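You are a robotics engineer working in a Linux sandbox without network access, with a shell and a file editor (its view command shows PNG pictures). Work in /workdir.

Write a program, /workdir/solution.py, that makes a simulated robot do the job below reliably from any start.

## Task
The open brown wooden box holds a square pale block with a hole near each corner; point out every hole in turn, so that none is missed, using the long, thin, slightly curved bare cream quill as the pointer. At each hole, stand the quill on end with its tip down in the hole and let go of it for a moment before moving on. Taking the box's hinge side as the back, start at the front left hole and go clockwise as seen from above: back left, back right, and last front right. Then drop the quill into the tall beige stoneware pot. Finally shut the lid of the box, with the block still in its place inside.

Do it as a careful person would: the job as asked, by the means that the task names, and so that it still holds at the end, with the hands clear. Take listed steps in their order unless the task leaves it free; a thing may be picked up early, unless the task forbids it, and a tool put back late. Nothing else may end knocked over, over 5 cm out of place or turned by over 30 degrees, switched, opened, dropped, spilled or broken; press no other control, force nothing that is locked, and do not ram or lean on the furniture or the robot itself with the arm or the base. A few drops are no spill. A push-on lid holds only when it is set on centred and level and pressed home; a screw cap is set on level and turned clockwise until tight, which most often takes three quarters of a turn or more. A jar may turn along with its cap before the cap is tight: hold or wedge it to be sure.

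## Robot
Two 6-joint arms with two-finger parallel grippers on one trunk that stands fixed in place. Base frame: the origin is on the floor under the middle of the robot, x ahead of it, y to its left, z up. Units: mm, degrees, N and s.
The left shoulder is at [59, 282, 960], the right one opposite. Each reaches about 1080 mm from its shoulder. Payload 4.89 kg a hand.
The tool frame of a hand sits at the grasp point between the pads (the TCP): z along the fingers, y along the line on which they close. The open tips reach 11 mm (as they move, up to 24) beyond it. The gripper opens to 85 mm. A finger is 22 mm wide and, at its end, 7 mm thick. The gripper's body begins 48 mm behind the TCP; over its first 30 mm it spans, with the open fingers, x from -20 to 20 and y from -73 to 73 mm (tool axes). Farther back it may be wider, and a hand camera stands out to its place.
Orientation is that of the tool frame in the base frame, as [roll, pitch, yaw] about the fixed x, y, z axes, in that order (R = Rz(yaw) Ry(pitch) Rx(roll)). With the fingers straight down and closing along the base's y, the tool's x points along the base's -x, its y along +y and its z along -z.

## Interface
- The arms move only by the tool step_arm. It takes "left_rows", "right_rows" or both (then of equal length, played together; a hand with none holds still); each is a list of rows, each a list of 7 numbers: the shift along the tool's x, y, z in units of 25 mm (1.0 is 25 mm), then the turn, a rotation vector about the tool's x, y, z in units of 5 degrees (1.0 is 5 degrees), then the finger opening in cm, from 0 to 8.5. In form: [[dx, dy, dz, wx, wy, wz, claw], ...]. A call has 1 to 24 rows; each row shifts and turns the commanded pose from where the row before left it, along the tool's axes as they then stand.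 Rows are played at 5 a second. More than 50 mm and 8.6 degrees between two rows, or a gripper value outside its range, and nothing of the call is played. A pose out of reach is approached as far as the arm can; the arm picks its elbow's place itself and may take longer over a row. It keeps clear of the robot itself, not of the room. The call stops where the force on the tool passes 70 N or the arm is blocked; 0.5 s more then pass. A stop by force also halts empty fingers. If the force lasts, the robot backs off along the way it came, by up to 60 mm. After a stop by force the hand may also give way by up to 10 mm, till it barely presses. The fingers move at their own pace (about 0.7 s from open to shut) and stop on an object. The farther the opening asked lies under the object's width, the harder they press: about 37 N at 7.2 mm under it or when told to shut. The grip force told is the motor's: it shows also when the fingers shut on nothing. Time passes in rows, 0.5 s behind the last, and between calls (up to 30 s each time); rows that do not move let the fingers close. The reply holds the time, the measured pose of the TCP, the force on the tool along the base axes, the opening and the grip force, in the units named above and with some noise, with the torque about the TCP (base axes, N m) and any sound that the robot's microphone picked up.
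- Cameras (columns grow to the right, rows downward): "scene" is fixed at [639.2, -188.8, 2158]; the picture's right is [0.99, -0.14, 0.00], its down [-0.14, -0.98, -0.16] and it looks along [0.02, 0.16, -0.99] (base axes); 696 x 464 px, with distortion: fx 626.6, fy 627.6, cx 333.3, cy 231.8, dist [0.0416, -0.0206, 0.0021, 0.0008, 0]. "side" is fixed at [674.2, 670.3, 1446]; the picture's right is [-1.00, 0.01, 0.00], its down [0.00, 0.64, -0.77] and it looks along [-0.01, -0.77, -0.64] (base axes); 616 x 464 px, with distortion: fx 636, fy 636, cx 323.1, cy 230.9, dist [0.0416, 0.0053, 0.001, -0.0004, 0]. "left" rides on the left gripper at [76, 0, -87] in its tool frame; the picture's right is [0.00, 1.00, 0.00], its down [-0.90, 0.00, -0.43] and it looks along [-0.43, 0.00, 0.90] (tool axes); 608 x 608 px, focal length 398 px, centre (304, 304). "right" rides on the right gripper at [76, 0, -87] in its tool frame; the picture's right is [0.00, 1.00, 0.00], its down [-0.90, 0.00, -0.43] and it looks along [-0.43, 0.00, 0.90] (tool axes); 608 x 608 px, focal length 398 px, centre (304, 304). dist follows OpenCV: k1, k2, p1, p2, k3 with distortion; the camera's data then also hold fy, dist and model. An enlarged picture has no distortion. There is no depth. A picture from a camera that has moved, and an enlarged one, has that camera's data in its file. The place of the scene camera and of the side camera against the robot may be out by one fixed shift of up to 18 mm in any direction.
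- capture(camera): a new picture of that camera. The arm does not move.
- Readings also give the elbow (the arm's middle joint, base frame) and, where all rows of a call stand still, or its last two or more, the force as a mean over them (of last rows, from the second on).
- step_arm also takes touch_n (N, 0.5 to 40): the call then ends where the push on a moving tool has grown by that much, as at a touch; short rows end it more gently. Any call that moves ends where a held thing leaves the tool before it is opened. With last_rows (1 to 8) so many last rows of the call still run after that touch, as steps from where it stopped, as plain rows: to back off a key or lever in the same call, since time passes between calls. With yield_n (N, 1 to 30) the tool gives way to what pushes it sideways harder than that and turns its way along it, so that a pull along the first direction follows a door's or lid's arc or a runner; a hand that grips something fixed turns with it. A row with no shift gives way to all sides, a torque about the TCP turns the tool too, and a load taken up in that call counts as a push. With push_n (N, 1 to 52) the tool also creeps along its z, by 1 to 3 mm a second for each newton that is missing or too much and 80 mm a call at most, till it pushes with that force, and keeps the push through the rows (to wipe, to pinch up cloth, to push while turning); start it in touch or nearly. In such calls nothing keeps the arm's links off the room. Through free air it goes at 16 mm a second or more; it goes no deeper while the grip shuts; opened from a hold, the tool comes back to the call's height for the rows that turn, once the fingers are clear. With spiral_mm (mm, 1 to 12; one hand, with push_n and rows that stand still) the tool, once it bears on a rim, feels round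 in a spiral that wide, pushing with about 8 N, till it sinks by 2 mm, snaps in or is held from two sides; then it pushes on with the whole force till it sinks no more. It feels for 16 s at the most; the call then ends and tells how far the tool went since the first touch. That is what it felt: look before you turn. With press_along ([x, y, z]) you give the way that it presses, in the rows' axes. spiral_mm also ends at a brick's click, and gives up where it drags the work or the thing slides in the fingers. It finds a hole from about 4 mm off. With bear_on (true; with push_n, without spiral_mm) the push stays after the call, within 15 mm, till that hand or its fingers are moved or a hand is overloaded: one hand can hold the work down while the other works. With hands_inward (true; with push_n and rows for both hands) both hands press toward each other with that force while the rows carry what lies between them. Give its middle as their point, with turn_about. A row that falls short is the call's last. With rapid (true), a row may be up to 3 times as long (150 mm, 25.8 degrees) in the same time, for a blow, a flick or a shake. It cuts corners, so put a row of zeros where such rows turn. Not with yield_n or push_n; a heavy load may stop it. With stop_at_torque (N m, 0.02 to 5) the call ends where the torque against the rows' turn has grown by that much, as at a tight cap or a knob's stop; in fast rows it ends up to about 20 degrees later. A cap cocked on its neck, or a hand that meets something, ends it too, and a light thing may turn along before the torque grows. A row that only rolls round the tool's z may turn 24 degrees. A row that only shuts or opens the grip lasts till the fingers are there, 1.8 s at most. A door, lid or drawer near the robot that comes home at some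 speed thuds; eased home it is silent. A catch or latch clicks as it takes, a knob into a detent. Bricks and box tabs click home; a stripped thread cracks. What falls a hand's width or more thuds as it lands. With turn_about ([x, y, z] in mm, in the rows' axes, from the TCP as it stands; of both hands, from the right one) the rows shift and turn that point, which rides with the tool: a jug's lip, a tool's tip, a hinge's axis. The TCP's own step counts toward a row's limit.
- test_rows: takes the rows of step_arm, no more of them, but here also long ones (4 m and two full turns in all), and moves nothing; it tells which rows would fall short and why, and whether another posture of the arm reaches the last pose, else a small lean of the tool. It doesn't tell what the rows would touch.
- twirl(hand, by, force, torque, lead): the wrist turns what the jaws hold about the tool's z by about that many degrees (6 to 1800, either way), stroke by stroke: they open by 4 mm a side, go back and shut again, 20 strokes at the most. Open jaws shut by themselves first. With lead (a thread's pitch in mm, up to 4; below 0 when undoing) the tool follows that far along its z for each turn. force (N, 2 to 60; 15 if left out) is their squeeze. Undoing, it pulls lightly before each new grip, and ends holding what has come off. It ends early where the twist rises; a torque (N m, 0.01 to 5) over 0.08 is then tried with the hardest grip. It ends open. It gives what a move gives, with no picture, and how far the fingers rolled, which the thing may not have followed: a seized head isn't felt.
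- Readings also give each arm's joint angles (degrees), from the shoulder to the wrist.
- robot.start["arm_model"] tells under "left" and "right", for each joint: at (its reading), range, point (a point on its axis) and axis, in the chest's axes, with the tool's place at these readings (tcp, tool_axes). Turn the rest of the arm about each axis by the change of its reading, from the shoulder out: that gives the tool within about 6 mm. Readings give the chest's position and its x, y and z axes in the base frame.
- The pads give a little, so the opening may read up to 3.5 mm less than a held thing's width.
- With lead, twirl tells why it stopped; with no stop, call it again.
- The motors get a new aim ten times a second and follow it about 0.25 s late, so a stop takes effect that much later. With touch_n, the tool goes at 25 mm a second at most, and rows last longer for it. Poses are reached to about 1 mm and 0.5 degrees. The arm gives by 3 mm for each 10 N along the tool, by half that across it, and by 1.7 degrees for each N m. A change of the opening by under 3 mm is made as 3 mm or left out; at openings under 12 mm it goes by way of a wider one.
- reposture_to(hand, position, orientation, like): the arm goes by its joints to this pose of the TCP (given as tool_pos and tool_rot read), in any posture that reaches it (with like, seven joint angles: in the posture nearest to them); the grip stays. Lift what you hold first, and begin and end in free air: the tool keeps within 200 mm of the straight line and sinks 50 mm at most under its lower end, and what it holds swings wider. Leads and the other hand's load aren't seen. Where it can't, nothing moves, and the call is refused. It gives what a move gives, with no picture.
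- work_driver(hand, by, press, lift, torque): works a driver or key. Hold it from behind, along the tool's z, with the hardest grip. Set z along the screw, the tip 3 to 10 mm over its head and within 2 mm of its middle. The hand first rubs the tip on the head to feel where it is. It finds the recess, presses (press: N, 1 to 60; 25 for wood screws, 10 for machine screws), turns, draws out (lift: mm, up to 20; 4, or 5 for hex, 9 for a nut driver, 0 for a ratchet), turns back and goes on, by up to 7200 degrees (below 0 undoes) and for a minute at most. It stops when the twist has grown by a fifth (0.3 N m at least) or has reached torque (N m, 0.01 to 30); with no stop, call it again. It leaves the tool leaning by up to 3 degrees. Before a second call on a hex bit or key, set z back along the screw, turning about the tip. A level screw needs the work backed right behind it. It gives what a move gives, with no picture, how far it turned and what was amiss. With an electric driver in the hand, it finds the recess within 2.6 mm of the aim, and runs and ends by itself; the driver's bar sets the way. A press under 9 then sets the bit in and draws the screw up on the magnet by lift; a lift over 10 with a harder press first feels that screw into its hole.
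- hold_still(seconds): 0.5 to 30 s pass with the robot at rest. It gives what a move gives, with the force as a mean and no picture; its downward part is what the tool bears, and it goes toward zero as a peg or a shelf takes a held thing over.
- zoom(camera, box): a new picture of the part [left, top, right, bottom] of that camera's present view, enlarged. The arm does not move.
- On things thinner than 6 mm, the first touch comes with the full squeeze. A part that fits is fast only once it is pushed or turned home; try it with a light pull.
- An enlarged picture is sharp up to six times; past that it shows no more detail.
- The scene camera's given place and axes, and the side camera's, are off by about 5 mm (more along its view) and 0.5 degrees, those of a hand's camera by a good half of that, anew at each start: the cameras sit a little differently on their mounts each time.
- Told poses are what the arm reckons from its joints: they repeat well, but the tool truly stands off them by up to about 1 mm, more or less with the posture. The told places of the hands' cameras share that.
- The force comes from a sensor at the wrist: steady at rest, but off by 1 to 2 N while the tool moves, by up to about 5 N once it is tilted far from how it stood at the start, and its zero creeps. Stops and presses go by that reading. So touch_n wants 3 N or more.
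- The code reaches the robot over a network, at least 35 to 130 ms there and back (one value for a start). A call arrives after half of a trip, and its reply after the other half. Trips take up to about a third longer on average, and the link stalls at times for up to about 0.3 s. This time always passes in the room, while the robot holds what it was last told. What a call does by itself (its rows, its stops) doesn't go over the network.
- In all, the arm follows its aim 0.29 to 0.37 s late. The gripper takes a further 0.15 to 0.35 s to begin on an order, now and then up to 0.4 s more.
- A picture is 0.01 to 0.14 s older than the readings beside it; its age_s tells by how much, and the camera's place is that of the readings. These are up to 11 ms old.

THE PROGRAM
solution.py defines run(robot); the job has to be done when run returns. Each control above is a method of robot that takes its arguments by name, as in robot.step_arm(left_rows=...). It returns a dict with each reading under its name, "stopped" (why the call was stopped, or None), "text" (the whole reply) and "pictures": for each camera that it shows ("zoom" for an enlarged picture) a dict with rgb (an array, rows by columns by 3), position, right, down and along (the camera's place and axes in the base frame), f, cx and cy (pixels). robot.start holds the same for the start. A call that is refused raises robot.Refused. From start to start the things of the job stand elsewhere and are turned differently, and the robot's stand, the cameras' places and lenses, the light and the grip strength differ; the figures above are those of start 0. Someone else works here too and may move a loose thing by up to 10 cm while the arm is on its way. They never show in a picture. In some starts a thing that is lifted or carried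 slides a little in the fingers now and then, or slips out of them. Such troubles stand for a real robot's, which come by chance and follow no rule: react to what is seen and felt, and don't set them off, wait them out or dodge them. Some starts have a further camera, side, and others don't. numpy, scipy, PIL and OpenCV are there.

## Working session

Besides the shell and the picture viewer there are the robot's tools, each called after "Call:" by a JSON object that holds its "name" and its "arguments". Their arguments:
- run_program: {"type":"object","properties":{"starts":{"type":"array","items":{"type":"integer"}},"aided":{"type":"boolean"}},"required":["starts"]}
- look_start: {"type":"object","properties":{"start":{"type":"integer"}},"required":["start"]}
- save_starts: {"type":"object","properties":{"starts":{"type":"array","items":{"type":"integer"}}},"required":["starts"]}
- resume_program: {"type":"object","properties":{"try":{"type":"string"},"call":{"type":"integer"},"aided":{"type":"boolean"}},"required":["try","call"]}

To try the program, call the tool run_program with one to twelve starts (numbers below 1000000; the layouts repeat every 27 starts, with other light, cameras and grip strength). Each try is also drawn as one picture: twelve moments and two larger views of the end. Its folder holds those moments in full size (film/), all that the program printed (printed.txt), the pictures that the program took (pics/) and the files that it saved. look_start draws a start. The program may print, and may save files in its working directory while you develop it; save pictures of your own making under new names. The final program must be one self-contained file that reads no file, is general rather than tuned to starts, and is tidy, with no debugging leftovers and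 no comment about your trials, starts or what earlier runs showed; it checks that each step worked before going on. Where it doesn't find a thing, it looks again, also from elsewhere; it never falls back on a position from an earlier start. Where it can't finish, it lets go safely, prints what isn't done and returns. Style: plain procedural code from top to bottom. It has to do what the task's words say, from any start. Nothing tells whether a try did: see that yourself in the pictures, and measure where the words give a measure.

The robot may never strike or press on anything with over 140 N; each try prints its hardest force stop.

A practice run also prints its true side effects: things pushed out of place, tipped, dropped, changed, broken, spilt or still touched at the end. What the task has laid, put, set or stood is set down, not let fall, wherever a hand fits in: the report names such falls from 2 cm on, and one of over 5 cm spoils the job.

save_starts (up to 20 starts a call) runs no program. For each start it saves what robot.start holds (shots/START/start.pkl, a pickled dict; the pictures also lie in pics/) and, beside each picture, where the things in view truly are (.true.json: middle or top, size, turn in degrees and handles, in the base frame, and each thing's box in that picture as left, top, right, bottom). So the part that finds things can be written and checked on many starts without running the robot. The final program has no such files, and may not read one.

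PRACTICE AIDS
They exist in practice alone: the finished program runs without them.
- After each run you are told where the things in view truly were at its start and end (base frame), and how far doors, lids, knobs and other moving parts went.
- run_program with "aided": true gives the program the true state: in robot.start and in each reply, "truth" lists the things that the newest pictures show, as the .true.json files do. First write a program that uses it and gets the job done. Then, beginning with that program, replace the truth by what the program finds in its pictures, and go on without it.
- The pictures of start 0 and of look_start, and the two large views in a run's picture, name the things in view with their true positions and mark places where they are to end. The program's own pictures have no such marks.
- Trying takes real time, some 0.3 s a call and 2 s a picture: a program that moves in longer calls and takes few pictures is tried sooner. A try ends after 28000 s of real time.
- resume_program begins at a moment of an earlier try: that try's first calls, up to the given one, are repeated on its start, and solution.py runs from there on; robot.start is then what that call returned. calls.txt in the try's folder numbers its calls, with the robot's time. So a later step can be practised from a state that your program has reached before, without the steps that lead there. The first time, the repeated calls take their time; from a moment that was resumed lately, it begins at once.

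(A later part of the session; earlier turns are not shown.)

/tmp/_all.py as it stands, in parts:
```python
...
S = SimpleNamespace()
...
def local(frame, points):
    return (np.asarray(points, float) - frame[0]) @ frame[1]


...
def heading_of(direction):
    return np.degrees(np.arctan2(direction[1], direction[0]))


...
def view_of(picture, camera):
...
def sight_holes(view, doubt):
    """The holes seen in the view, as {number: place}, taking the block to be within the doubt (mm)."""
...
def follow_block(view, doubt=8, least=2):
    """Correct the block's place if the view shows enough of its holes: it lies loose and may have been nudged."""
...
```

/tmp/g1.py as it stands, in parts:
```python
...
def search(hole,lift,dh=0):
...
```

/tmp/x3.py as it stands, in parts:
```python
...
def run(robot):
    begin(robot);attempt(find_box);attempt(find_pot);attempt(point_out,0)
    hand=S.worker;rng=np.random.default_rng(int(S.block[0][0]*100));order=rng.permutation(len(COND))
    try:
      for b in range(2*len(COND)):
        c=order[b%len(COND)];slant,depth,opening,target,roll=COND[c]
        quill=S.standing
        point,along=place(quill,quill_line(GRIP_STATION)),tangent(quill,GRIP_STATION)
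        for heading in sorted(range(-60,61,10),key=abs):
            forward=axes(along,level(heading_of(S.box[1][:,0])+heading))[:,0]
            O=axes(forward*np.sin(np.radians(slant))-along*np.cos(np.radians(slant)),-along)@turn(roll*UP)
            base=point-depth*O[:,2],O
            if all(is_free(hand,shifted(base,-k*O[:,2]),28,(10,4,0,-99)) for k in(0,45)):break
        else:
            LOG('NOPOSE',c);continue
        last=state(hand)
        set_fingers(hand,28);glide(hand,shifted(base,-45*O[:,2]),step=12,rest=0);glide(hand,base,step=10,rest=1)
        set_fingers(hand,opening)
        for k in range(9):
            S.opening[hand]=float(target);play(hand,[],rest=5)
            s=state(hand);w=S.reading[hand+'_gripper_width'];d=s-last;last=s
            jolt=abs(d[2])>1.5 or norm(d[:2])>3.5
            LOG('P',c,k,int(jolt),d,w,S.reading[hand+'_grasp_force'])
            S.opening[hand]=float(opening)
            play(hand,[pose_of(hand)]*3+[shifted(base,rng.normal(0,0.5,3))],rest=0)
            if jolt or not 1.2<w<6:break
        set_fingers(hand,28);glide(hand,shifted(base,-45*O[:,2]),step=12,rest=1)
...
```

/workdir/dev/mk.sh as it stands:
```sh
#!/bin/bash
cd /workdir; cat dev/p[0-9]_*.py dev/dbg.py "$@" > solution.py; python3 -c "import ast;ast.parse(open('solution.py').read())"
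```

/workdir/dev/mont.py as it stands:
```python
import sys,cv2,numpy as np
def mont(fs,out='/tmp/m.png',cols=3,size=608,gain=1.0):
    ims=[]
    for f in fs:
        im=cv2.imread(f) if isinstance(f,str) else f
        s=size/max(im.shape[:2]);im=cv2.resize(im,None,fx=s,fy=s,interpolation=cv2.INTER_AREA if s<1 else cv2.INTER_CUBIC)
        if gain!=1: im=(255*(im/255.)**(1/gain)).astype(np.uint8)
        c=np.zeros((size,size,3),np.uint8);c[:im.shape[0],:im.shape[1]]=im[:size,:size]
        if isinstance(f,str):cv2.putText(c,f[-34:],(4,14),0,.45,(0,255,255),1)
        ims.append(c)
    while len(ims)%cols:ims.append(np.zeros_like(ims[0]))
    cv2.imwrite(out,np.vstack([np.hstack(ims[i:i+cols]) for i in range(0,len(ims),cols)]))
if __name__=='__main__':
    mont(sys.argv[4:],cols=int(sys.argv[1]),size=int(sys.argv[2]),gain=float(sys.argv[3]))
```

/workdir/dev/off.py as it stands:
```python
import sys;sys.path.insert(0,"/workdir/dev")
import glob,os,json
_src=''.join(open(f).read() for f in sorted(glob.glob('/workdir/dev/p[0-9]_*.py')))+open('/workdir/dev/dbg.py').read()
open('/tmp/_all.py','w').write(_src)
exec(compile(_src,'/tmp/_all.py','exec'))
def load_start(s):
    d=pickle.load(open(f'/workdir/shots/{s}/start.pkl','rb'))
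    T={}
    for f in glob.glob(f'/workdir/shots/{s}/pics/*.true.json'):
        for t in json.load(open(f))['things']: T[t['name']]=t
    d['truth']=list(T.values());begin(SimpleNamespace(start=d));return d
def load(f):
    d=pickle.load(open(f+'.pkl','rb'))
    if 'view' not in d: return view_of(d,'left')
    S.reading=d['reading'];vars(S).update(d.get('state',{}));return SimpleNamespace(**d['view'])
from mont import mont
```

```bash
cd /workdir; cat > /tmp/t.py <<'EOF'
exec(open('/workdir/dev/off.py').read())
load_start(60019);ims=[]
for f in sorted(glob.glob('runs/055*/*noblock.pkl')):
    v=load(f[:-4]);b=S.block;d=os.path.dirname(f)
    P=sorted(glob.glob(d+'/pics/*.png'))
    i=[k for k,p in enumerate(P) if v.camera in p and np.array_equal(cv2.imread(p)[:,:,::-1],v.rgb)][0]
    j=json.load(open(P[i-1][:-3]+'json'));j['rgb']=cv2.imread(P[i-1])[:,:,::-1]
    j.setdefault('f',j.get('fx'));z=view_of(j,v.camera);ims.append(P[i-1])
    print(f[9:18],list(sight_holes(z,8)),list(sight_holes(z,24)),follow_block(z,24,3),local(b,S.block[0]),round(heading_of(S.block[1][:,0])),S.block[0])
mont(ims,cols=4,size=300,gain=1.3)
EOF
python3 /tmp/t.py
```

```text
start4001 [] [1, 2, 3] True [ 2.47 13.56  0.  ] 9 [781.47 265.28 782.73]
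start4002 [0, 1, 2, 3] [1, 2, 3] True [0.32 2.93 0.  ] 11 [879.69 208.43 782.46]
start4003 [] [1, 2, 3] True [ 2.81 11.68  0.  ] 8 [830.36 210.72 783.13]
start4004 [] [1, 2, 3] True [ 3.3 14.5  0. ] 6 [833.19 267.63 782.79]
start4005 [] [1, 2, 3] True [ 3.1  11.71  0.  ] 9 [781.37 216.52 782.96]
start4006 [] [1, 2, 3] True [ 2.85 11.96  0.  ] 6 [834.03 163.74 782.39]
start4007 [] [] False [0. 0. 0.] 1 [779.21 150.25 783.11]
start4008 [] [1, 2, 3] True [ 2.74 12.73  0.  ] 9 [882.51 263.31 782.33]
start4009 [] [0, 2, 3] True [ 1.87 13.17  0.  ] 10 [880.78 213.35 782.73]
start4010 [] [0, 1, 2, 3] True [ 4.17 10.19  0.  ] -5 [781.67 163.54 782.25]
start4011 [] [1, 2, 3] True [ 2.81 11.8   0.  ] 7 [833.35 160.83 782.92]
start4012 [] [2, 3] False [0. 0. 0.] -1 [777.58 203.52 784.2 ]
```

View /tmp/m.png

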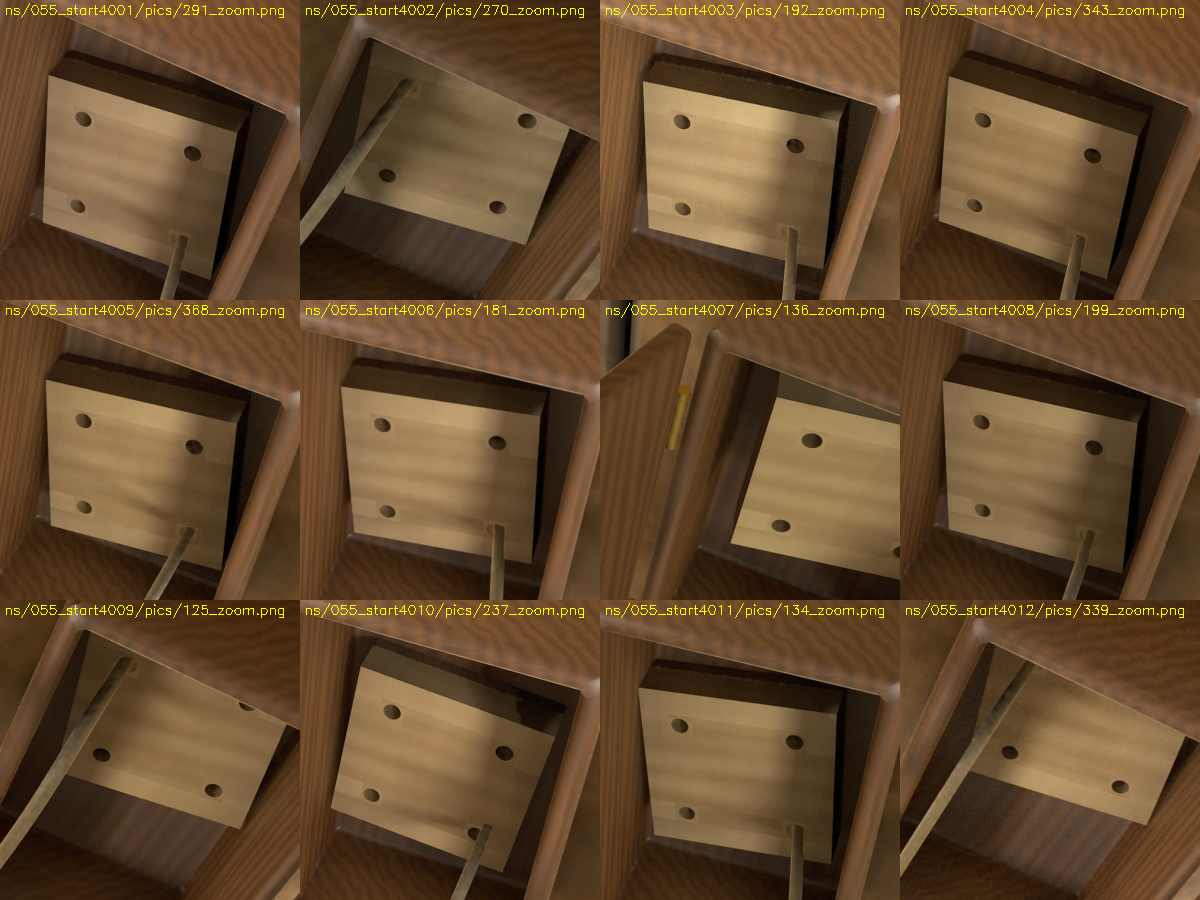

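```bash
cd /workdir; for d in runs/055*; do grep -h "^[0-9]* P 6" $d/log.txt | awk -v d=$d '{print d,$(NF-1),int($NF)}' | tail -1;  grep -h "^[0-9]* P [01]" $d/log.txt | awk -v d=$d '{print d,"base",$(NF-1),int($NF)}' | tail -1; done | tr '\n' ';' | sed 's/runs.055_start//g'
sed -i 's/^COND=.*/COND=[(50,13,28,1,0),(50,13,28,2.5,0),(70,18,28,1,0)]/; s/range(2\*len(COND))/range(5*len(COND))/; s/for k in range(9)/for k in range(16)/' /tmp/x3.py; bash dev/mk.sh /tmp/x3.py
```

```text
4001 3.6 26;4001 base 3.6 26;4002 base 4.0 21;4003 3.5 39;4004 3.6 19;4004 base 3.6 19;4005 3.7 13;4005 base 3.7 38;4006 3.6 39;4008 3.5 29;4008 base 3.5 28;4010 3.6 20;4010 base 3.6 20;4012 3.6 33;4012 base 3.6 33;
```

Call:
{"name": "run_program", "arguments": {"starts": [4002,4008,4009,4003,4013,4014,4015], "aided": true}}

```text
start 4002: the program ran to its end; ended at 363 s after 221 calls; force stops 0; side effects: none; picture: runs/056_start4002/film.png
truly, at the start (base frame, mm): curved long quill middle [723.0, -129.0, 762.0], turned -98.0 degrees; first jig hole top [861.0, 219.0, 771.0], turned -90.0 degrees; third jig hole top [899.0, 219.0, 771.0], turned -90.0 degrees; fourth jig hole top [899.0, 181.0, 771.0], turned -90.0 degrees; second jig hole top [861.0, 181.0, 771.0], turned -90.0 degrees; stoneware feather pot middle [917.0, -386.0, 822.0], turned -125.0 degrees; chair box lid middle [932.0, 200.0, 882.0], turned to 92.1 degrees (shut 0.0, open 105.0)
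truly, at the end (base frame, mm): curved long quill middle [862.0, 189.0, 832.0], turned 74.0 degrees; first jig hole top [866.0, 184.0, 771.0], turned -91.0 degrees; third jig hole top [904.0, 184.0, 771.0], turned -91.0 degrees; fourth jig hole top [904.0, 146.0, 771.0], turned -91.0 degrees; second jig hole top [866.0, 146.0, 771.0], turned -91.0 degrees; stoneware feather pot middle [917.0, -386.0, 822.0], turned -125.0 degrees; chair box lid middle [943.0, 200.0, 880.0], turned to 105.0 degrees (shut 0.0, open 105.0); wooden chair box middle [880.0, 200.0, 795.0], turned -90.0 degrees; four-hole leg jig middle [885.0, 165.0, 774.0], turned -91.0 degrees; dark grey feather middle [1032.0, 40.0, 763.0], turned 65.0 degrees; thick quill rail middle [1081.0, 85.0, 762.0], turned -112.0 degrees; plywood gluing jig middle [1045.0, 435.0, 765.0], turned -90.0 degrees; pencil middle [1075.0, 325.0, 764.0], turned 3.0 degrees; small spotted feather middle [1110.0, 75.0, 763.0], turned 6.0 degrees; tan downy feather middle [1145.0, -38.0, 764.0], turned -12.0 degrees; barred wing feather middle [1119.0, -64.0, 764.0], turned -21.0 degrees
truly, parts that move: chair box lid turns from 0 (shut) to 105 (open) degrees: 92.1 at the start, 92.1 to 105 on the way, 105 at the end

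start 4008: the program ran to its end; ended at 1300 s after 895 calls; force stops 0; side effects: none; picture: runs/056_start4008/film.png
truly, at the start (base frame, mm): curved long quill middle [743.0, 23.0, 762.0], turned -166.0 degrees; first jig hole top [861.0, 269.0, 771.0], turned -90.0 degrees; third jig hole top [899.0, 269.0, 771.0], turned -90.0 degrees; fourth jig hole top [899.0, 231.0, 771.0], turned -90.0 degrees; second jig hole top [861.0, 231.0, 771.0], turned -90.0 degrees; stoneware feather pot middle [784.0, -150.0, 822.0], turned -41.0 degrees; chair box lid middle [932.0, 250.0, 882.0], turned to 92.1 degrees (shut 0.0, open 105.0)
truly, at the end (base frame, mm): curved long quill middle [845.0, 281.0, 829.0], turned 168.0 degrees; first jig hole top [858.0, 281.0, 771.0], turned -88.0 degrees; third jig hole top [896.0, 282.0, 771.0], turned -88.0 degrees; fourth jig hole top [897.0, 244.0, 771.0], turned -88.0 degrees; second jig hole top [859.0, 243.0, 771.0], turned -88.0 degrees; stoneware feather pot middle [784.0, -150.0, 822.0], turned -41.0 degrees; chair box lid middle [943.0, 250.0, 880.0], turned to 105.0 degrees (shut 0.0, open 105.0); wooden chair box middle [880.0, 250.0, 795.0], turned -90.0 degrees; four-hole leg jig middle [877.0, 262.0, 774.0], turned -88.0 degrees; dark grey feather middle [1032.0, 90.0, 763.0], turned 65.0 degrees; pencil middle [1075.0, 375.0, 764.0], turned 3.0 degrees; thick quill rail middle [1081.0, 135.0, 762.0], turned -112.0 degrees; plywood gluing jig middle [1045.0, 485.0, 765.0], turned -90.0 degrees; small spotted feather middle [1110.0, 124.0, 763.0], turned 6.0 degrees; pointed clear quill tube middle [1140.0, 168.0, 762.0], turned -92.0 degrees; thin clear quill tube middle [1142.0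, 99.0, 761.0], turned -54.0 degrees
truly, parts that move: chair box lid turns from 0 (shut) to 105 (open) degrees: 92.1 at the start, 92.1 to 105 on the way, 105 at the end

start 4009: the program ran to its end; ended at 1106 s after 714 calls; force stops 0; side effects: none; picture: runs/056_start4009/film.png
truly, at the start (base frame, mm): curved long quill middle [778.0, 14.0, 762.0], turned -34.0 degrees; first jig hole top [861.0, 219.0, 771.0], turned -90.0 degrees; third jig hole top [899.0, 219.0, 771.0], turned -90.0 degrees; fourth jig hole top [899.0, 181.0, 771.0], turned -90.0 degrees; second jig hole top [861.0, 181.0, 771.0], turned -90.0 degrees; stoneware feather pot middle [796.0, -381.0, 822.0], turned 108.0 degrees; chair box lid middle [932.0, 200.0, 882.0], turned to 92.1 degrees (shut 0.0, open 105.0)
truly, at the end (base frame, mm): curved long quill middle [852.0, 227.0, 830.0], turned -91.0 degrees; first jig hole top [854.0, 237.0, 771.0], turned -89.0 degrees; third jig hole top [892.0, 238.0, 771.0], turned -89.0 degrees; fourth jig hole top [892.0, 200.0, 771.0], turned -89.0 degrees; second jig hole top [854.0, 199.0, 771.0], turned -89.0 degrees; stoneware feather pot middle [796.0, -381.0, 822.0], turned 108.0 degrees; chair box lid middle [943.0, 200.0, 880.0], turned to 105.0 degrees (shut 0.0, open 105.0); wooden chair box middle [880.0, 200.0, 795.0], turned -90.0 degrees; four-hole leg jig middle [873.0, 218.0, 774.0], turned -89.0 degrees
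truly, parts that move: chair box lid turns from 0 (shut) to 105 (open) degrees: 92.1 at the start, 92.1 to 105 on the way, 105 at the end

start 4003: the program ran to its end; ended at 1174 s after 813 calls; force stops 0; side effects: none; picture: runs/056_start4003/film.png
truly, at the start (base frame, mm): curved long quill middle [702.0, -178.0, 762.0], turned -136.0 degrees; first jig hole top [811.0, 219.0, 771.0], turned -90.0 degrees; third jig hole top [849.0, 219.0, 771.0], turned -90.0 degrees; fourth jig hole top [849.0, 181.0, 771.0], turned -90.0 degrees; second jig hole top [811.0, 181.0, 771.0], turned -90.0 degrees; stoneware feather pot middle [749.0, -331.0, 822.0], turned -178.0 degrees; chair box lid middle [882.0, 200.0, 882.0], turned to 92.1 degrees (shut 0.0, open 105.0)
truly, at the end (base frame, mm): curved long quill middle [828.0, 252.0, 829.0], turned 47.0 degrees; first jig hole top [816.0, 243.0, 771.0], turned -104.0 degrees; third jig hole top [853.0, 234.0, 771.0], turned -104.0 degrees; fourth jig hole top [844.0, 197.0, 771.0], turned -104.0 degrees; second jig hole top [807.0, 206.0, 771.0], turned -104.0 degrees; stoneware feather pot middle [749.0, -331.0, 822.0], turned -178.0 degrees; chair box lid middle [894.0, 200.0, 880.0], turned to 105.0 degrees (shut 0.0, open 105.0); wooden chair box middle [830.0, 201.0, 795.0], turned -90.0 degrees; four-hole leg jig middle [830.0, 220.0, 774.0], turned -104.0 degrees; pencil middle [1025.0, 325.0, 764.0], turned 3.0 degrees; plywood gluing jig middle [995.0, 435.0, 765.0], turned -90.0 degrees; dark grey feather middle [982.0, 40.0, 763.0], turned 65.0 degrees; thick quill rail middle [1031.0, 85.0, 762.0], turned -112.0 degrees; pointed clear quill tube middle [1090.0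, 118.0, 762.0], turned -92.0 degrees; small spotted feather middle [1060.0, 75.0, 763.0], turned 6.0 degrees; clear quill offcut middle [1121.0, 144.0, 762.0], turned -87.0 degrees
truly, parts that move: chair box lid turns from 0 (shut) to 105 (open) degrees: 92.1 at the start, 92.1 to 105 on the way, 105 at the end

start 4013: the program ran to its end; ended at 1200 s after 817 calls; force stops 0; side effects: none; picture: runs/056_start4013/film.png
truly, at the start (base frame, mm): curved long quill middle [638.0, -176.0, 762.0], turned 78.0 degrees; first jig hole top [761.0, 219.0, 771.0], turned -90.0 degrees; third jig hole top [799.0, 219.0, 771.0], turned -90.0 degrees; fourth jig hole top [799.0, 181.0, 771.0], turned -90.0 degrees; second jig hole top [761.0, 181.0, 771.0], turned -90.0 degrees; stoneware feather pot middle [751.0, 44.0, 822.0], turned 51.0 degrees; chair box lid middle [832.0, 200.0, 882.0], turned to 92.1 degrees (shut 0.0, open 105.0)
truly, at the end (base frame, mm): curved long quill middle [763.0, 256.0, 829.0], turned 60.0 degrees; first jig hole top [754.0, 245.0, 771.0], turned -90.0 degrees; third jig hole top [792.0, 245.0, 771.0], turned -90.0 degrees; fourth jig hole top [792.0, 207.0, 771.0], turned -90.0 degrees; second jig hole top [754.0, 207.0, 771.0], turned -90.0 degrees; stoneware feather pot middle [751.0, 44.0, 822.0], turned 51.0 degrees; chair box lid middle [843.0, 200.0, 880.0], turned to 105.0 degrees (shut 0.0, open 105.0); four-hole leg jig middle [773.0, 226.0, 774.0], turned -90.0 degrees; wooden chair box middle [780.0, 201.0, 795.0], turned -90.0 degrees; pencil middle [975.0, 325.0, 764.0], turned 3.0 degrees; plywood gluing jig middle [945.0, 435.0, 765.0], turned -90.0 degrees; dark grey feather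 middle [932.0, 40.0, 763.0], turned 65.0 degrees; thick quill rail middle [981.0, 85.0, 762.0], turned -112.0 degrees; pointed clear quill tube middle [1040.0, 118.0, 762.0], turned -92.0 degrees; small spotted feather middle [1010.0, 75.0, 763.0], turned 6.0 degrees; quill shaving middle [875.0, 600.0, 760.0], turned -44.0 degrees
truly, parts that move: chair box lid turns from 0 (shut) to 105 (open) degrees: 92.1 at the start, 92.1 to 105 on the way, 105 at the end

start 4014: the program ran to its end; ended at 1328 s after 897 calls; force stops 0; side effects: none; picture: runs/056_start4014/film.png
truly, at the start (base frame, mm): curved long quill middle [782.0, 6.0, 762.0], turned -59.0 degrees; first jig hole top [811.0, 169.0, 771.0], turned -90.0 degrees; third jig hole top [849.0, 169.0, 771.0], turned -90.0 degrees; fourth jig hole top [849.0, 131.0, 771.0], turned -90.0 degrees; second jig hole top [811.0, 131.0, 771.0], turned -90.0 degrees; stoneware feather pot middle [705.0, -292.0, 822.0], turned 160.0 degrees; chair box lid middle [882.0, 150.0, 882.0], turned to 92.1 degrees (shut 0.0, open 105.0)
truly, at the end (base frame, mm): curved long quill middle [796.0, 185.0, 829.0], turned 159.0 degrees; first jig hole top [808.0, 183.0, 771.0], turned -93.0 degrees; third jig hole top [846.0, 181.0, 771.0], turned -93.0 degrees; fourth jig hole top [844.0, 143.0, 771.0], turned -93.0 degrees; second jig hole top [806.0, 145.0, 771.0], turned -93.0 degrees; stoneware feather pot middle [705.0, -292.0, 822.0], turned 160.0 degrees; chair box lid middle [893.0, 150.0, 880.0], turned to 105.0 degrees (shut 0.0, open 105.0); wooden chair box middle [830.0, 150.0, 795.0], turned -90.0 degrees; four-hole leg jig middle [826.0, 163.0, 774.0], turned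 -93.0 degrees; pencil middle [1025.0, 275.0, 764.0], turned 3.0 degrees; plywood gluing jig middle [995.0, 385.0, 765.0], turned -90.0 degrees; dark grey feather middle [982.0, -10.0, 763.0], turned 65.0 degrees; thick quill rail middle [1031.0, 35.0, 762.0], turned -112.0 degrees; pointed clear quill tube middle [1090.0, 68.0, 762.0], turned -92.0 degrees; small spotted feather middle [1060.0, 24.0, 763.0], turned 6.0 degrees; wooden seat blank middle [1070.0, 490.0, 761.0], turned -82.0 degrees
truly, parts that move: chair box lid turns from 0 (shut) to 105 (open) degrees: 92.1 at the start, 92.1 to 105 on the way, 105 at the end

start 4015: the program ran to its end; ended at 871 s after 582 calls; force stops 0; side effects: none; picture: runs/056_start4015/film.png
truly, at the start (base frame, mm): curved long quill middle [725.0, 125.0, 762.0], turned -58.0 degrees; first jig hole top [811.0, 219.0, 771.0], turned -90.0 degrees; third jig hole top [849.0, 219.0, 771.0], turned -90.0 degrees; fourth jig hole top [849.0, 181.0, 771.0], turned -90.0 degrees; second jig hole top [811.0, 181.0, 771.0], turned -90.0 degrees; stoneware feather pot middle [854.0, -283.0, 822.0], turned -160.0 degrees; chair box lid middle [882.0, 200.0, 882.0], turned to 92.1 degrees (shut 0.0, open 105.0)
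truly, at the end (base frame, mm): curved long quill middle [823.0, 184.0, 784.0], turned -61.0 degrees; first jig hole top [812.0, 221.0, 771.0], turned -94.0 degrees; third jig hole top [850.0, 219.0, 771.0], turned -94.0 degrees; fourth jig hole top [847.0, 181.0, 771.0], turned -94.0 degrees; second jig hole top [809.0, 183.0, 771.0], turned -94.0 degrees; stoneware feather pot middle [854.0, -283.0, 822.0], turned -160.0 degrees; chair box lid middle [893.0, 200.0, 880.0], turned to 105.0 degrees (shut 0.0, open 105.0); wooden chair box middle [830.0, 200.0, 795.0], turned -90.0 degrees; four-hole leg jig middle [829.0, 201.0, 774.0], turned -94.0 degrees; dark grey feather middle [982.0, 40.0, 763.0], turned 65.0 degrees; thick quill rail middle [1031.0, 85.0, 762.0], turned -112.0 degrees; pencil middle [1025.0, 325.0, 764.0], turned 3.0 degrees; small spotted feather middle [1060.0, 75.0, 763.0], turned 6.0 degrees; plywood gluing jig middle [995.0, 435.0, 765.0], turned -90.0 degrees; pointed clear quill tube middle [1090.0, 118.0, 762.0], turned -92.0 degrees; thin clear quill tube middle [1092.0, 49.0, 761.0], turned -54.0 degrees
truly, parts that move: chair box lid turns from 0 (shut) to 105 (open) degrees: 92.1 at the start, 92.1 to 105 on the way, 105 at the end
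```

```bash
cd /workdir; cat > /tmp/pj.py <<'EOF'
import glob,re,collections,sys
n=collections.Counter();J=collections.defaultdict(list)
for d in sorted(glob.glob('runs/%s*'%sys.argv[1])):
    L=open(d+'/log.txt').read().splitlines()
    for l in L:
        w=l.split()
        if w[1]=='P':
            c=int(w[2]);n[c]+=1
            if w[4]=='1':J[c].append(' '.join((d[-2:],w[3],'['+re.sub(r'\s+',' ',re.search(r'\[(.*)\]',l).group(1)).replace('.','')+']',w[-2])))
    print(d[-4:],sum(l.split()[1]=='P' for l in L),[l for l in L if 'STOP' in l or 'NOPOSE' in l][-1:])
for c in sorted(n):print(c,n[c],len(J[c]),J[c])
EOF
python3 /tmp/pj.py 056
```

```text
4002 34 ["363 STOP the quill doesn't stand in the hole"]
4003 212 []
4008 240 []
4009 174 ["1106 STOP the block with the holes isn't found"]
4013 214 []
4014 240 []
4015 147 ["870 STOP the quill doesn't stand in the hole"]
0 416 3 ['03 3 [-1 0 2 -9 -4] 3.5', '03 7 [-3 3 0 8 2] 3.5', '09 3 [-1 1 2 1 1] 3.7']
1 440 1 ['03 7 [ 17 10 -3 -24 -15] 2.0']
2 405 4 ['02 1 [ 14 -30 3 256 -14] 0.0', '13 0 [ 18 10 0 -99 -29] 0.0', '13 4 [-2 3 0 3 1] 3.6', '15 2 [ 31 -46 -46 -227 47] 0.0']
```

```bash
cd /workdir; bash dev/mk.sh; cat dev/sum.sh
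```

```text
#!/bin/bash
# usage: sum.sh runprefix [pattern]
P=${2:-'in|TROUBLE|TRUTH|LOST|STOP|fgrip|reached|laid|noblock|knob|down'}
for d in $(ls -d /workdir/runs/$1_start* | sort -V); do echo "== ${d##*/} $(tail -1 $d/printed.txt | cut -c1-80)"; grep -E "^[0-9]+ ($P) " $d/log.txt | sed 's/| left F/|L/;s/| right F/|R/' | python3 -c "
import sys,re
o=[]
for l in sys.stdin:
    l=l.strip();m=re.match(r'(\d+) in (\d) (\S+) \[\s*\S+\s+\S+\s+([-\d.]+)',l)
    if m:o.append(f'h{m[2]}'+('' if m[3] in('0','0,0') else '('+m[3]+')')+f':{float(m[4]):.0f}')
    else:o.append('\n   '+re.sub(r' +',' ',l)[:${3:-130}]+'\n  ')
print('  ',re.sub(r'\n\s*\n','\n',' '.join(o)).rstrip())"; done
```

Call:
{"name": "run_program", "arguments": {"starts": [60022,60020,4016,4017,4018,4019,4020,4021,4022,4023,4024,4025], "aided": true}}

```text
start 60022: the program ran to its end; ended at 496 s after 259 calls; force stops 0; side effects: none; picture: runs/057_start60022/film.png
truly, at the start (base frame, mm): curved long quill middle [807.0, 91.0, 762.0], turned -81.0 degrees; first jig hole top [811.0, 269.0, 771.0], turned -90.0 degrees; third jig hole top [849.0, 269.0, 771.0], turned -90.0 degrees; fourth jig hole top [849.0, 231.0, 771.0], turned -90.0 degrees; second jig hole top [811.0, 231.0, 771.0], turned -90.0 degrees; stoneware feather pot middle [778.0, -77.0, 822.0], turned -139.0 degrees; chair box lid middle [882.0, 250.0, 882.0], turned to 92.1 degrees (shut 0.0, open 105.0)
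truly, at the end (base frame, mm): curved long quill middle [788.0, -66.0, 822.0], turned 35.0 degrees; first jig hole top [802.0, 262.0, 771.0], turned -88.0 degrees; third jig hole top [840.0, 263.0, 771.0], turned -88.0 degrees; fourth jig hole top [841.0, 225.0, 771.0], turned -88.0 degrees; second jig hole top [803.0, 224.0, 771.0], turned -88.0 degrees; stoneware feather pot middle [778.0, -77.0, 822.0], turned -139.0 degrees; chair box lid middle [822.0, 249.0, 835.0], turned to -0.0 degrees (shut 0.0, open 105.0)
truly, parts that move: chair box lid turns from 0 (shut) to 105 (open) degrees: 92.1 at the start, -0 to 93.1 on the way, -0 at the end
Trouble: the quill has left the fingers
Trouble: the quill has shifted
Done.

start 60020: the program ran to its end; ended at 398 s after 189 calls; force stops 0; side effects: none; picture: runs/057_start60020/film.png
truly, at the start (base frame, mm): curved long quill middle [831.0, -66.0, 762.0], turned -121.0 degrees; first jig hole top [811.0, 269.0, 771.0], turned -90.0 degrees; third jig hole top [849.0, 269.0, 771.0], turned -90.0 degrees; fourth jig hole top [849.0, 231.0, 771.0], turned -90.0 degrees; second jig hole top [811.0, 231.0, 771.0], turned -90.0 degrees; stoneware feather pot middle [698.0, 42.0, 822.0], turned -124.0 degrees; chair box lid middle [882.0, 250.0, 882.0], turned to 92.1 degrees (shut 0.0, open 105.0)
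truly, at the end (base frame, mm): curved long quill middle [684.0, 50.0, 823.0], turned 145.0 degrees; first jig hole top [805.0, 269.0, 771.0], turned -90.0 degrees; third jig hole top [843.0, 269.0, 771.0], turned -90.0 degrees; fourth jig hole top [843.0, 231.0, 771.0], turned -90.0 degrees; second jig hole top [805.0, 231.0, 771.0], turned -90.0 degrees; stoneware feather pot middle [698.0, 42.0, 822.0], turned -124.0 degrees; chair box lid middle [821.0, 250.0, 835.0], turned to -0.0 degrees (shut 0.0, open 105.0)
truly, parts that move: chair box lid turns from 0 (shut) to 105 (open) degrees: 92.1 at the start, -0 to 93 on the way, -0 at the end
Done.

start 4016: the program ran to its end; ended at 407 s after 195 calls; force stops 0; side effects: none; picture: runs/057_start4016/film.png
truly, at the start (base frame, mm): curved long quill middle [760.0, -193.0, 762.0], turned 79.0 degrees; first jig hole top [811.0, 219.0, 771.0], turned -90.0 degrees; third jig hole top [849.0, 219.0, 771.0], turned -90.0 degrees; fourth jig hole top [849.0, 181.0, 771.0], turned -90.0 degrees; second jig hole top [811.0, 181.0, 771.0], turned -90.0 degrees; stoneware feather pot middle [821.0, -373.0, 822.0], turned 41.0 degrees; chair box lid middle [882.0, 200.0, 882.0], turned to 92.1 degrees (shut 0.0, open 105.0)
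truly, at the end (base frame, mm): curved long quill middle [807.0, -366.0, 823.0], turned 150.0 degrees; first jig hole top [807.0, 217.0, 771.0], turned -90.0 degrees; third jig hole top [845.0, 217.0, 771.0], turned -90.0 degrees; fourth jig hole top [846.0, 179.0, 771.0], turned -90.0 degrees; second jig hole top [808.0, 179.0, 771.0], turned -90.0 degrees; stoneware feather pot middle [821.0, -373.0, 822.0], turned 41.0 degrees; chair box lid middle [823.0, 200.0, 835.0], turned to -0.0 degrees (shut 0.0, open 105.0)
truly, parts that move: chair box lid turns from 0 (shut) to 105 (open) degrees: 92.1 at the start, 0 to 93.1 on the way, -0 at the end
Done.

start 4017: the program ran to its end; ended at 372 s after 181 calls; force stops 0; side effects: none; picture: runs/057_start4017/film.png
truly, at the start (base frame, mm): curved long quill middle [762.0, -15.0, 762.0], turned -150.0 degrees; first jig hole top [811.0, 219.0, 771.0], turned -90.0 degrees; third jig hole top [849.0, 219.0, 771.0], turned -90.0 degrees; fourth jig hole top [849.0, 181.0, 771.0], turned -90.0 degrees; second jig hole top [811.0, 181.0, 771.0], turned -90.0 degrees; stoneware feather pot middle [836.0, -124.0, 822.0], turned 18.0 degrees; chair box lid middle [882.0, 200.0, 882.0], turned to 92.1 degrees (shut 0.0, open 105.0)
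truly, at the end (base frame, mm): curved long quill middle [820.0, -133.0, 823.0], turned -117.0 degrees; first jig hole top [809.0, 221.0, 771.0], turned -89.0 degrees; third jig hole top [847.0, 222.0, 771.0], turned -89.0 degrees; fourth jig hole top [848.0, 184.0, 771.0], turned -89.0 degrees; second jig hole top [810.0, 183.0, 771.0], turned -89.0 degrees; stoneware feather pot middle [836.0, -124.0, 822.0], turned 18.0 degrees; chair box lid middle [822.0, 200.0, 835.0], turned to -0.0 degrees (shut 0.0, open 105.0)
truly, parts that move: chair box lid turns from 0 (shut) to 105 (open) degrees: 92.1 at the start, -0 to 93.1 on the way, -0 at the end
Done.

start 4018: the program ran to its end; ended at 494 s after 252 calls; force stops 0; side effects: none; picture: runs/057_start4018/film.png
truly, at the start (base frame, mm): curved long quill middle [798.0, -100.0, 762.0], turned 160.0 degrees; first jig hole top [811.0, 169.0, 771.0], turned -90.0 degrees; third jig hole top [849.0, 169.0, 771.0], turned -90.0 degrees; fourth jig hole top [849.0, 131.0, 771.0], turned -90.0 degrees; second jig hole top [811.0, 131.0, 771.0], turned -90.0 degrees; stoneware feather pot middle [766.0, -12.0, 822.0], turned -108.0 degrees; chair box lid middle [882.0, 150.0, 882.0], turned to 92.1 degrees (shut 0.0, open 105.0)
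truly, at the end (base frame, mm): curved long quill middle [851.0, -58.0, 822.0], turned -87.0 degrees; first jig hole top [810.0, 170.0, 771.0], turned -90.0 degrees; third jig hole top [848.0, 170.0, 771.0], turned -90.0 degrees; fourth jig hole top [847.0, 132.0, 771.0], turned -90.0 degrees; second jig hole top [809.0, 132.0, 771.0], turned -90.0 degrees; stoneware feather pot middle [850.0, -42.0, 822.0], turned -110.0 degrees; chair box lid middle [823.0, 150.0, 835.0], turned to -0.0 degrees (shut 0.0, open 105.0)
truly, parts that move: chair box lid turns from 0 (shut) to 105 (open) degrees: 92.1 at the start, -0 to 93.1 on the way, -0 at the end
Trouble: the pot wasn't where it had been
Done.

start 4019: the program ran to its end; ended at 392 s after 189 calls; force stops 0; side effects: none; picture: runs/057_start4019/film.png
truly, at the start (base frame, mm): curved long quill middle [712.0, 99.0, 762.0], turned -55.0 degrees; first jig hole top [811.0, 219.0, 771.0], turned -90.0 degrees; third jig hole top [849.0, 219.0, 771.0], turned -90.0 degrees; fourth jig hole top [849.0, 181.0, 771.0], turned -90.0 degrees; second jig hole top [811.0, 181.0, 771.0], turned -90.0 degrees; stoneware feather pot middle [785.0, -356.0, 822.0], turned 154.0 degrees; chair box lid middle [882.0, 200.0, 882.0], turned to 92.1 degrees (shut 0.0, open 105.0)
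truly, at the end (base frame, mm): curved long quill middle [783.0, -340.0, 823.0], turned 80.0 degrees; first jig hole top [809.0, 216.0, 771.0], turned -91.0 degrees; third jig hole top [847.0, 215.0, 771.0], turned -91.0 degrees; fourth jig hole top [847.0, 177.0, 771.0], turned -91.0 degrees; second jig hole top [809.0, 178.0, 771.0], turned -91.0 degrees; stoneware feather pot middle [785.0, -356.0, 822.0], turned 154.0 degrees; chair box lid middle [822.0, 197.0, 835.0], turned to -0.0 degrees (shut 0.0, open 105.0)
truly, parts that move: chair box lid turns from 0 (shut) to 105 (open) degrees: 92.1 at the start, -0 to 93 on the way, -0 at the end; vice jaw slides from 0 (shut) to 12 (open) mm: 0 at the start, 0 to 0 on the way, 0 at the end
Done.

start 4020: the program ran to its end; ended at 672 s after 361 calls; force stops 0; side effects: none; picture: runs/057_start4020/film.png
truly, at the start (base frame, mm): curved long quill middle [701.0, 72.0, 762.0], turned 54.0 degrees; first jig hole top [811.0, 219.0, 771.0], turned -90.0 degrees; third jig hole top [849.0, 219.0, 771.0], turned -90.0 degrees; fourth jig hole top [849.0, 181.0, 771.0], turned -90.0 degrees; second jig hole top [811.0, 181.0, 771.0], turned -90.0 degrees; stoneware feather pot middle [809.0, -336.0, 822.0], turned -151.0 degrees; chair box lid middle [882.0, 200.0, 882.0], turned to 92.1 degrees (shut 0.0, open 105.0); wooden chair box middle [830.0, 200.0, 795.0], turned -90.0 degrees; four-hole leg jig middle [830.0, 200.0, 774.0], turned -90.0 degrees
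truly, at the end (base frame, mm): curved long quill middle [820.0, -348.0, 823.0], turned -52.0 degrees; first jig hole top [807.0, 219.0, 771.0], turned -89.0 degrees; third jig hole top [845.0, 219.0, 771.0], turned -89.0 degrees; fourth jig hole top [845.0, 181.0, 771.0], turned -89.0 degrees; second jig hole top [807.0, 181.0, 771.0], turned -89.0 degrees; stoneware feather pot middle [809.0, -336.0, 822.0], turned -151.0 degrees; chair box lid middle [824.0, 203.0, 835.0], turned to -0.0 degrees (shut 0.0, open 105.0)
truly, parts that move: chair box lid turns from 0 (shut) to 105 (open) degrees: 92.1 at the start, -0 to 105 on the way, -0 at the end
Trouble: the quill has left the fingers
Trouble: the quill has left the fingers
Trouble: the quill has shifted
Done.

start 4021: the program ran to its end; ended at 428 s after 280 calls; force stops 0; side effects: none; picture: runs/057_start4021/film.png
truly, at the start (base frame, mm): curved long quill middle [689.0, -204.0, 762.0], turned -173.0 degrees; first jig hole top [761.0, 219.0, 771.0], turned -90.0 degrees; third jig hole top [799.0, 219.0, 771.0], turned -90.0 degrees; fourth jig hole top [799.0, 181.0, 771.0], turned -90.0 degrees; second jig hole top [761.0, 181.0, 771.0], turned -90.0 degrees; stoneware feather pot middle [675.0, -120.0, 822.0], turned 76.0 degrees; chair box lid middle [832.0, 200.0, 882.0], turned to 92.1 degrees (shut 0.0, open 105.0)
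truly, at the end (base frame, mm): curved long quill middle [679.0, -123.0, 814.0], turned -111.0 degrees; first jig hole top [761.0, 219.0, 771.0], turned -90.0 degrees; third jig hole top [799.0, 219.0, 771.0], turned -90.0 degrees; fourth jig hole top [799.0, 181.0, 771.0], turned -90.0 degrees; second jig hole top [761.0, 181.0, 771.0], turned -90.0 degrees; stoneware feather pot middle [675.0, -120.0, 822.0], turned 76.0 degrees; chair box lid middle [832.0, 200.0, 882.0], turned to 92.1 degrees (shut 0.0, open 105.0)
truly, parts that move: chair box lid turns from 0 (shut) to 105 (open) degrees: 92.1 at the start, 92.1 to 92.1 on the way, 92.1 at the end
Trouble: the quill has left the fingers
Trouble: the quill isn't found
Trouble: the quill isn't found
Trouble: the quill isn't found
Not done (the quill isn't found): pointing out the front left hole, pointing out the back left hole, pointing out the back right hole, pointing out the front right hole, dropping the quill into the pot, shutting the lid.

start 4022: the program ran to its end; ended at 396 s after 191 calls; force stops 0; side effects: none; picture: runs/057_start4022/film.png
truly, at the start (base frame, mm): curved long quill middle [831.0, -66.0, 762.0], turned -121.0 degrees; first jig hole top [811.0, 269.0, 771.0], turned -90.0 degrees; third jig hole top [849.0, 269.0, 771.0], turned -90.0 degrees; fourth jig hole top [849.0, 231.0, 771.0], turned -90.0 degrees; second jig hole top [811.0, 231.0, 771.0], turned -90.0 degrees; stoneware feather pot middle [698.0, 42.0, 822.0], turned -124.0 degrees; chair box lid middle [882.0, 250.0, 882.0], turned to 92.1 degrees (shut 0.0, open 105.0)
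truly, at the end (base frame, mm): curved long quill middle [697.0, 57.0, 823.0], turned 93.0 degrees; first jig hole top [810.0, 272.0, 771.0], turned -89.0 degrees; third jig hole top [848.0, 273.0, 771.0], turned -89.0 degrees; fourth jig hole top [849.0, 235.0, 771.0], turned -89.0 degrees; second jig hole top [811.0, 234.0, 771.0], turned -89.0 degrees; stoneware feather pot middle [699.0, 42.0, 822.0], turned -124.0 degrees; chair box lid middle [823.0, 251.0, 835.0], turned to -0.0 degrees (shut 0.0, open 105.0)
truly, parts that move: chair box lid turns from 0 (shut) to 105 (open) degrees: 92.1 at the start, -0 to 93 on the way, -0 at the end
Done.

start 4023: the program ran to its end; ended at 403 s after 198 calls; force stops 0; side effects: none; picture: runs/057_start4023/film.png
truly, at the start (base frame, mm): curved long quill middle [716.0, 117.0, 762.0], turned -86.0 degrees; first jig hole top [811.0, 169.0, 771.0], turned -90.0 degrees; third jig hole top [849.0, 169.0, 771.0], turned -90.0 degrees; fourth jig hole top [849.0, 131.0, 771.0], turned -90.0 degrees; second jig hole top [811.0, 131.0, 771.0], turned -90.0 degrees; stoneware feather pot middle [830.0, -304.0, 822.0], turned -6.0 degrees; chair box lid middle [882.0, 150.0, 882.0], turned to 92.1 degrees (shut 0.0, open 105.0)
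truly, at the end (base frame, mm): curved long quill middle [822.0, -289.0, 823.0], turned 107.0 degrees; first jig hole top [808.0, 170.0, 771.0], turned -89.0 degrees; third jig hole top [846.0, 171.0, 771.0], turned -89.0 degrees; fourth jig hole top [846.0, 133.0, 771.0], turned -89.0 degrees; second jig hole top [808.0, 132.0, 771.0], turned -89.0 degrees; stoneware feather pot middle [830.0, -304.0, 822.0], turned -6.0 degrees; chair box lid middle [821.0, 150.0, 835.0], turned to -0.0 degrees (shut 0.0, open 105.0)
truly, parts that move: chair box lid turns from 0 (shut) to 105 (open) degrees: 92.1 at the start, -0 to 93.2 on the way, -0 at the end
Trouble: the quill has shifted
Done.

start 4024: the program ran to its end; ended at 566 s after 301 calls; force stops 0; side effects: none; picture: runs/057_start4024/film.png
truly, at the start (base frame, mm): curved long quill middle [807.0, 91.0, 762.0], turned -81.0 degrees; first jig hole top [811.0, 269.0, 771.0], turned -90.0 degrees; third jig hole top [849.0, 269.0, 771.0], turned -90.0 degrees; fourth jig hole top [849.0, 231.0, 771.0], turned -90.0 degrees; second jig hole top [811.0, 231.0, 771.0], turned -90.0 degrees; stoneware feather pot middle [778.0, -77.0, 822.0], turned -139.0 degrees; chair box lid middle [882.0, 250.0, 882.0], turned to 92.1 degrees (shut 0.0, open 105.0); wooden chair box middle [830.0, 250.0, 795.0], turned -90.0 degrees
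truly, at the end (base frame, mm): curved long quill middle [764.0, -70.0, 823.0], turned 145.0 degrees; first jig hole top [803.0, 276.0, 771.0], turned -92.0 degrees; third jig hole top [841.0, 275.0, 771.0], turned -92.0 degrees; fourth jig hole top [839.0, 237.0, 771.0], turned -92.0 degrees; second jig hole top [801.0, 238.0, 771.0], turned -92.0 degrees; stoneware feather pot middle [778.0, -77.0, 822.0], turned -139.0 degrees; chair box lid middle [823.0, 250.0, 835.0], turned to -0.0 degrees (shut 0.0, open 105.0)
truly, parts that move: chair box lid turns from 0 (shut) to 105 (open) degrees: 92.1 at the start, -0 to 93.5 on the way, -0 at the end
Trouble: the quill has shifted
Trouble: the quill has shifted
Done.

start 4025: the program ran to its end; ended at 372 s after 184 calls; force stops 0; side effects: none; picture: runs/057_start4025/film.png
truly, at the start (base frame, mm): curved long quill middle [731.0, 15.0, 762.0], turned -76.0 degrees; first jig hole top [861.0, 219.0, 771.0], turned -90.0 degrees; third jig hole top [899.0, 219.0, 771.0], turned -90.0 degrees; fourth jig hole top [899.0, 181.0, 771.0], turned -90.0 degrees; second jig hole top [861.0, 181.0, 771.0], turned -90.0 degrees; stoneware feather pot middle [811.0, -158.0, 822.0], turned 138.0 degrees; chair box lid middle [932.0, 200.0, 882.0], turned to 92.1 degrees (shut 0.0, open 105.0)
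truly, at the end (base frame, mm): curved long quill middle [796.0, -150.0, 823.0], turned 147.0 degrees; first jig hole top [857.0, 218.0, 771.0], turned -89.0 degrees; third jig hole top [895.0, 218.0, 771.0], turned -89.0 degrees; fourth jig hole top [896.0, 180.0, 771.0], turned -89.0 degrees; second jig hole top [858.0, 180.0, 771.0], turned -89.0 degrees; stoneware feather pot middle [811.0, -158.0, 822.0], turned 138.0 degrees; chair box lid middle [871.0, 199.0, 835.0], turned to -0.0 degrees (shut 0.0, open 105.0)
truly, parts that move: chair box lid turns from 0 (shut) to 105 (open) degrees: 92.1 at the start, -0 to 93.1 on the way, -0 at the end
Done.
```

```bash
cd /workdir; ls dev; ls runs | tail -30; wc -l dev/p*.py; cat runs/057_start4021/printed.txt | head -50; ls runs/057_start4021 runs/057_start4021/pics | head -100
```

```text
base.py
dbg.py
ed.py
final.py
final_v1.txt
final_v2.txt
g.sh
mk.sh
mont.py
off.py
p1_motion.py
p2_cam.py
p3_block.py
p4_quillsee.py
p5_pick.py
p6_holes.py
p7_end.py
r.sh
stands.py
stub.py
sum.sh
v1
v2
055_start4002
055_start4003
055_start4004
055_start4005
055_start4006
055_start4007
055_start4008
055_start4009
055_start4010
055_start4011
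055_start4012
056_start4002
056_start4003
056_start4008
056_start4009
056_start4013
056_start4014
056_start4015
057_start4016
057_start4017
057_start4018
057_start4019
057_start4020
057_start4021
057_start4022
057_start4023
057_start4024
057_start4025
057_start60020
057_start60022
  412 dev/p1_motion.py
  154 dev/p2_cam.py
  283 dev/p3_block.py
  241 dev/p4_quillsee.py
  425 dev/p5_pick.py
  184 dev/p6_holes.py
  209 dev/p7_end.py
 1908 total
Trouble: the quill has left the fingers
Trouble: the quill isn't found
Trouble: the quill isn't found
Trouble: the quill isn't found
Not done (the quill isn't found): pointing out the front left hole, pointing out the back left hole, pointing out the back right hole, pointing out the front right hole, dropping the quill into the pot, shutting the lid.
runs/057_start4021:
001_over.pkl
001_over.png
002_cal.pkl
002_cal.png
003_cal.pkl
003_cal.png
004_cal.pkl
004_cal.png
005_cal.pkl
005_cal.png
006_cal.pkl
006_cal.png
007_cal.pkl
007_cal.png
008_box.pkl
008_box.png
009_box.pkl
009_box.png
010_box.pkl
010_box.png
011_box.pkl
011_box.png
012_box.pkl
012_box.png
013_box.pkl
013_box.png
014_cal.pkl
014_cal.png
015_cal.pkl
015_cal.png
016_cal.pkl
016_cal.png
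017_cal.pkl
017_cal.png
018_over.pkl
018_over.png
019_over.pkl
019_over.png
020_pot.pkl
020_pot.png
021_over.pkl
021_over.png
022_ident.pkl
022_ident.png
023_ident.pkl
023_ident.png
024_ident.pkl
024_ident.png
025_over.pkl
025_over.png
026_ident.pkl
026_ident.png
027_lying.pkl
027_lying.png
028_lying.pkl
028_lying.png
029_trouble.pkl
029_trouble.png
030_trouble.pkl
030_trouble.png
031_trouble.pkl
031_trouble.png
032_over.pkl
032_over.png
033_ident.pkl
033_ident.png
034_ident.pkl
034_ident.png
035_over.pkl
035_over.png
036_ident.pkl
036_ident.png
037_ident.pkl
037_ident.png
038_ident.pkl
038_ident.png
039_over.pkl
039_over.png
040_ident.pkl
040_ident.png
041_ident.pkl
041_ident.png
042_ident.pkl
042_ident.png
043_ident.pkl
043_ident.png
044_search.pkl
044_search.png
045_search.pkl
045_search.png
046_search.pkl
046_search.png
047_search.pkl
047_search.png
048_over.pkl
048_over.png
049_ident.pkl
049_ident.png
050_ident.pkl
```

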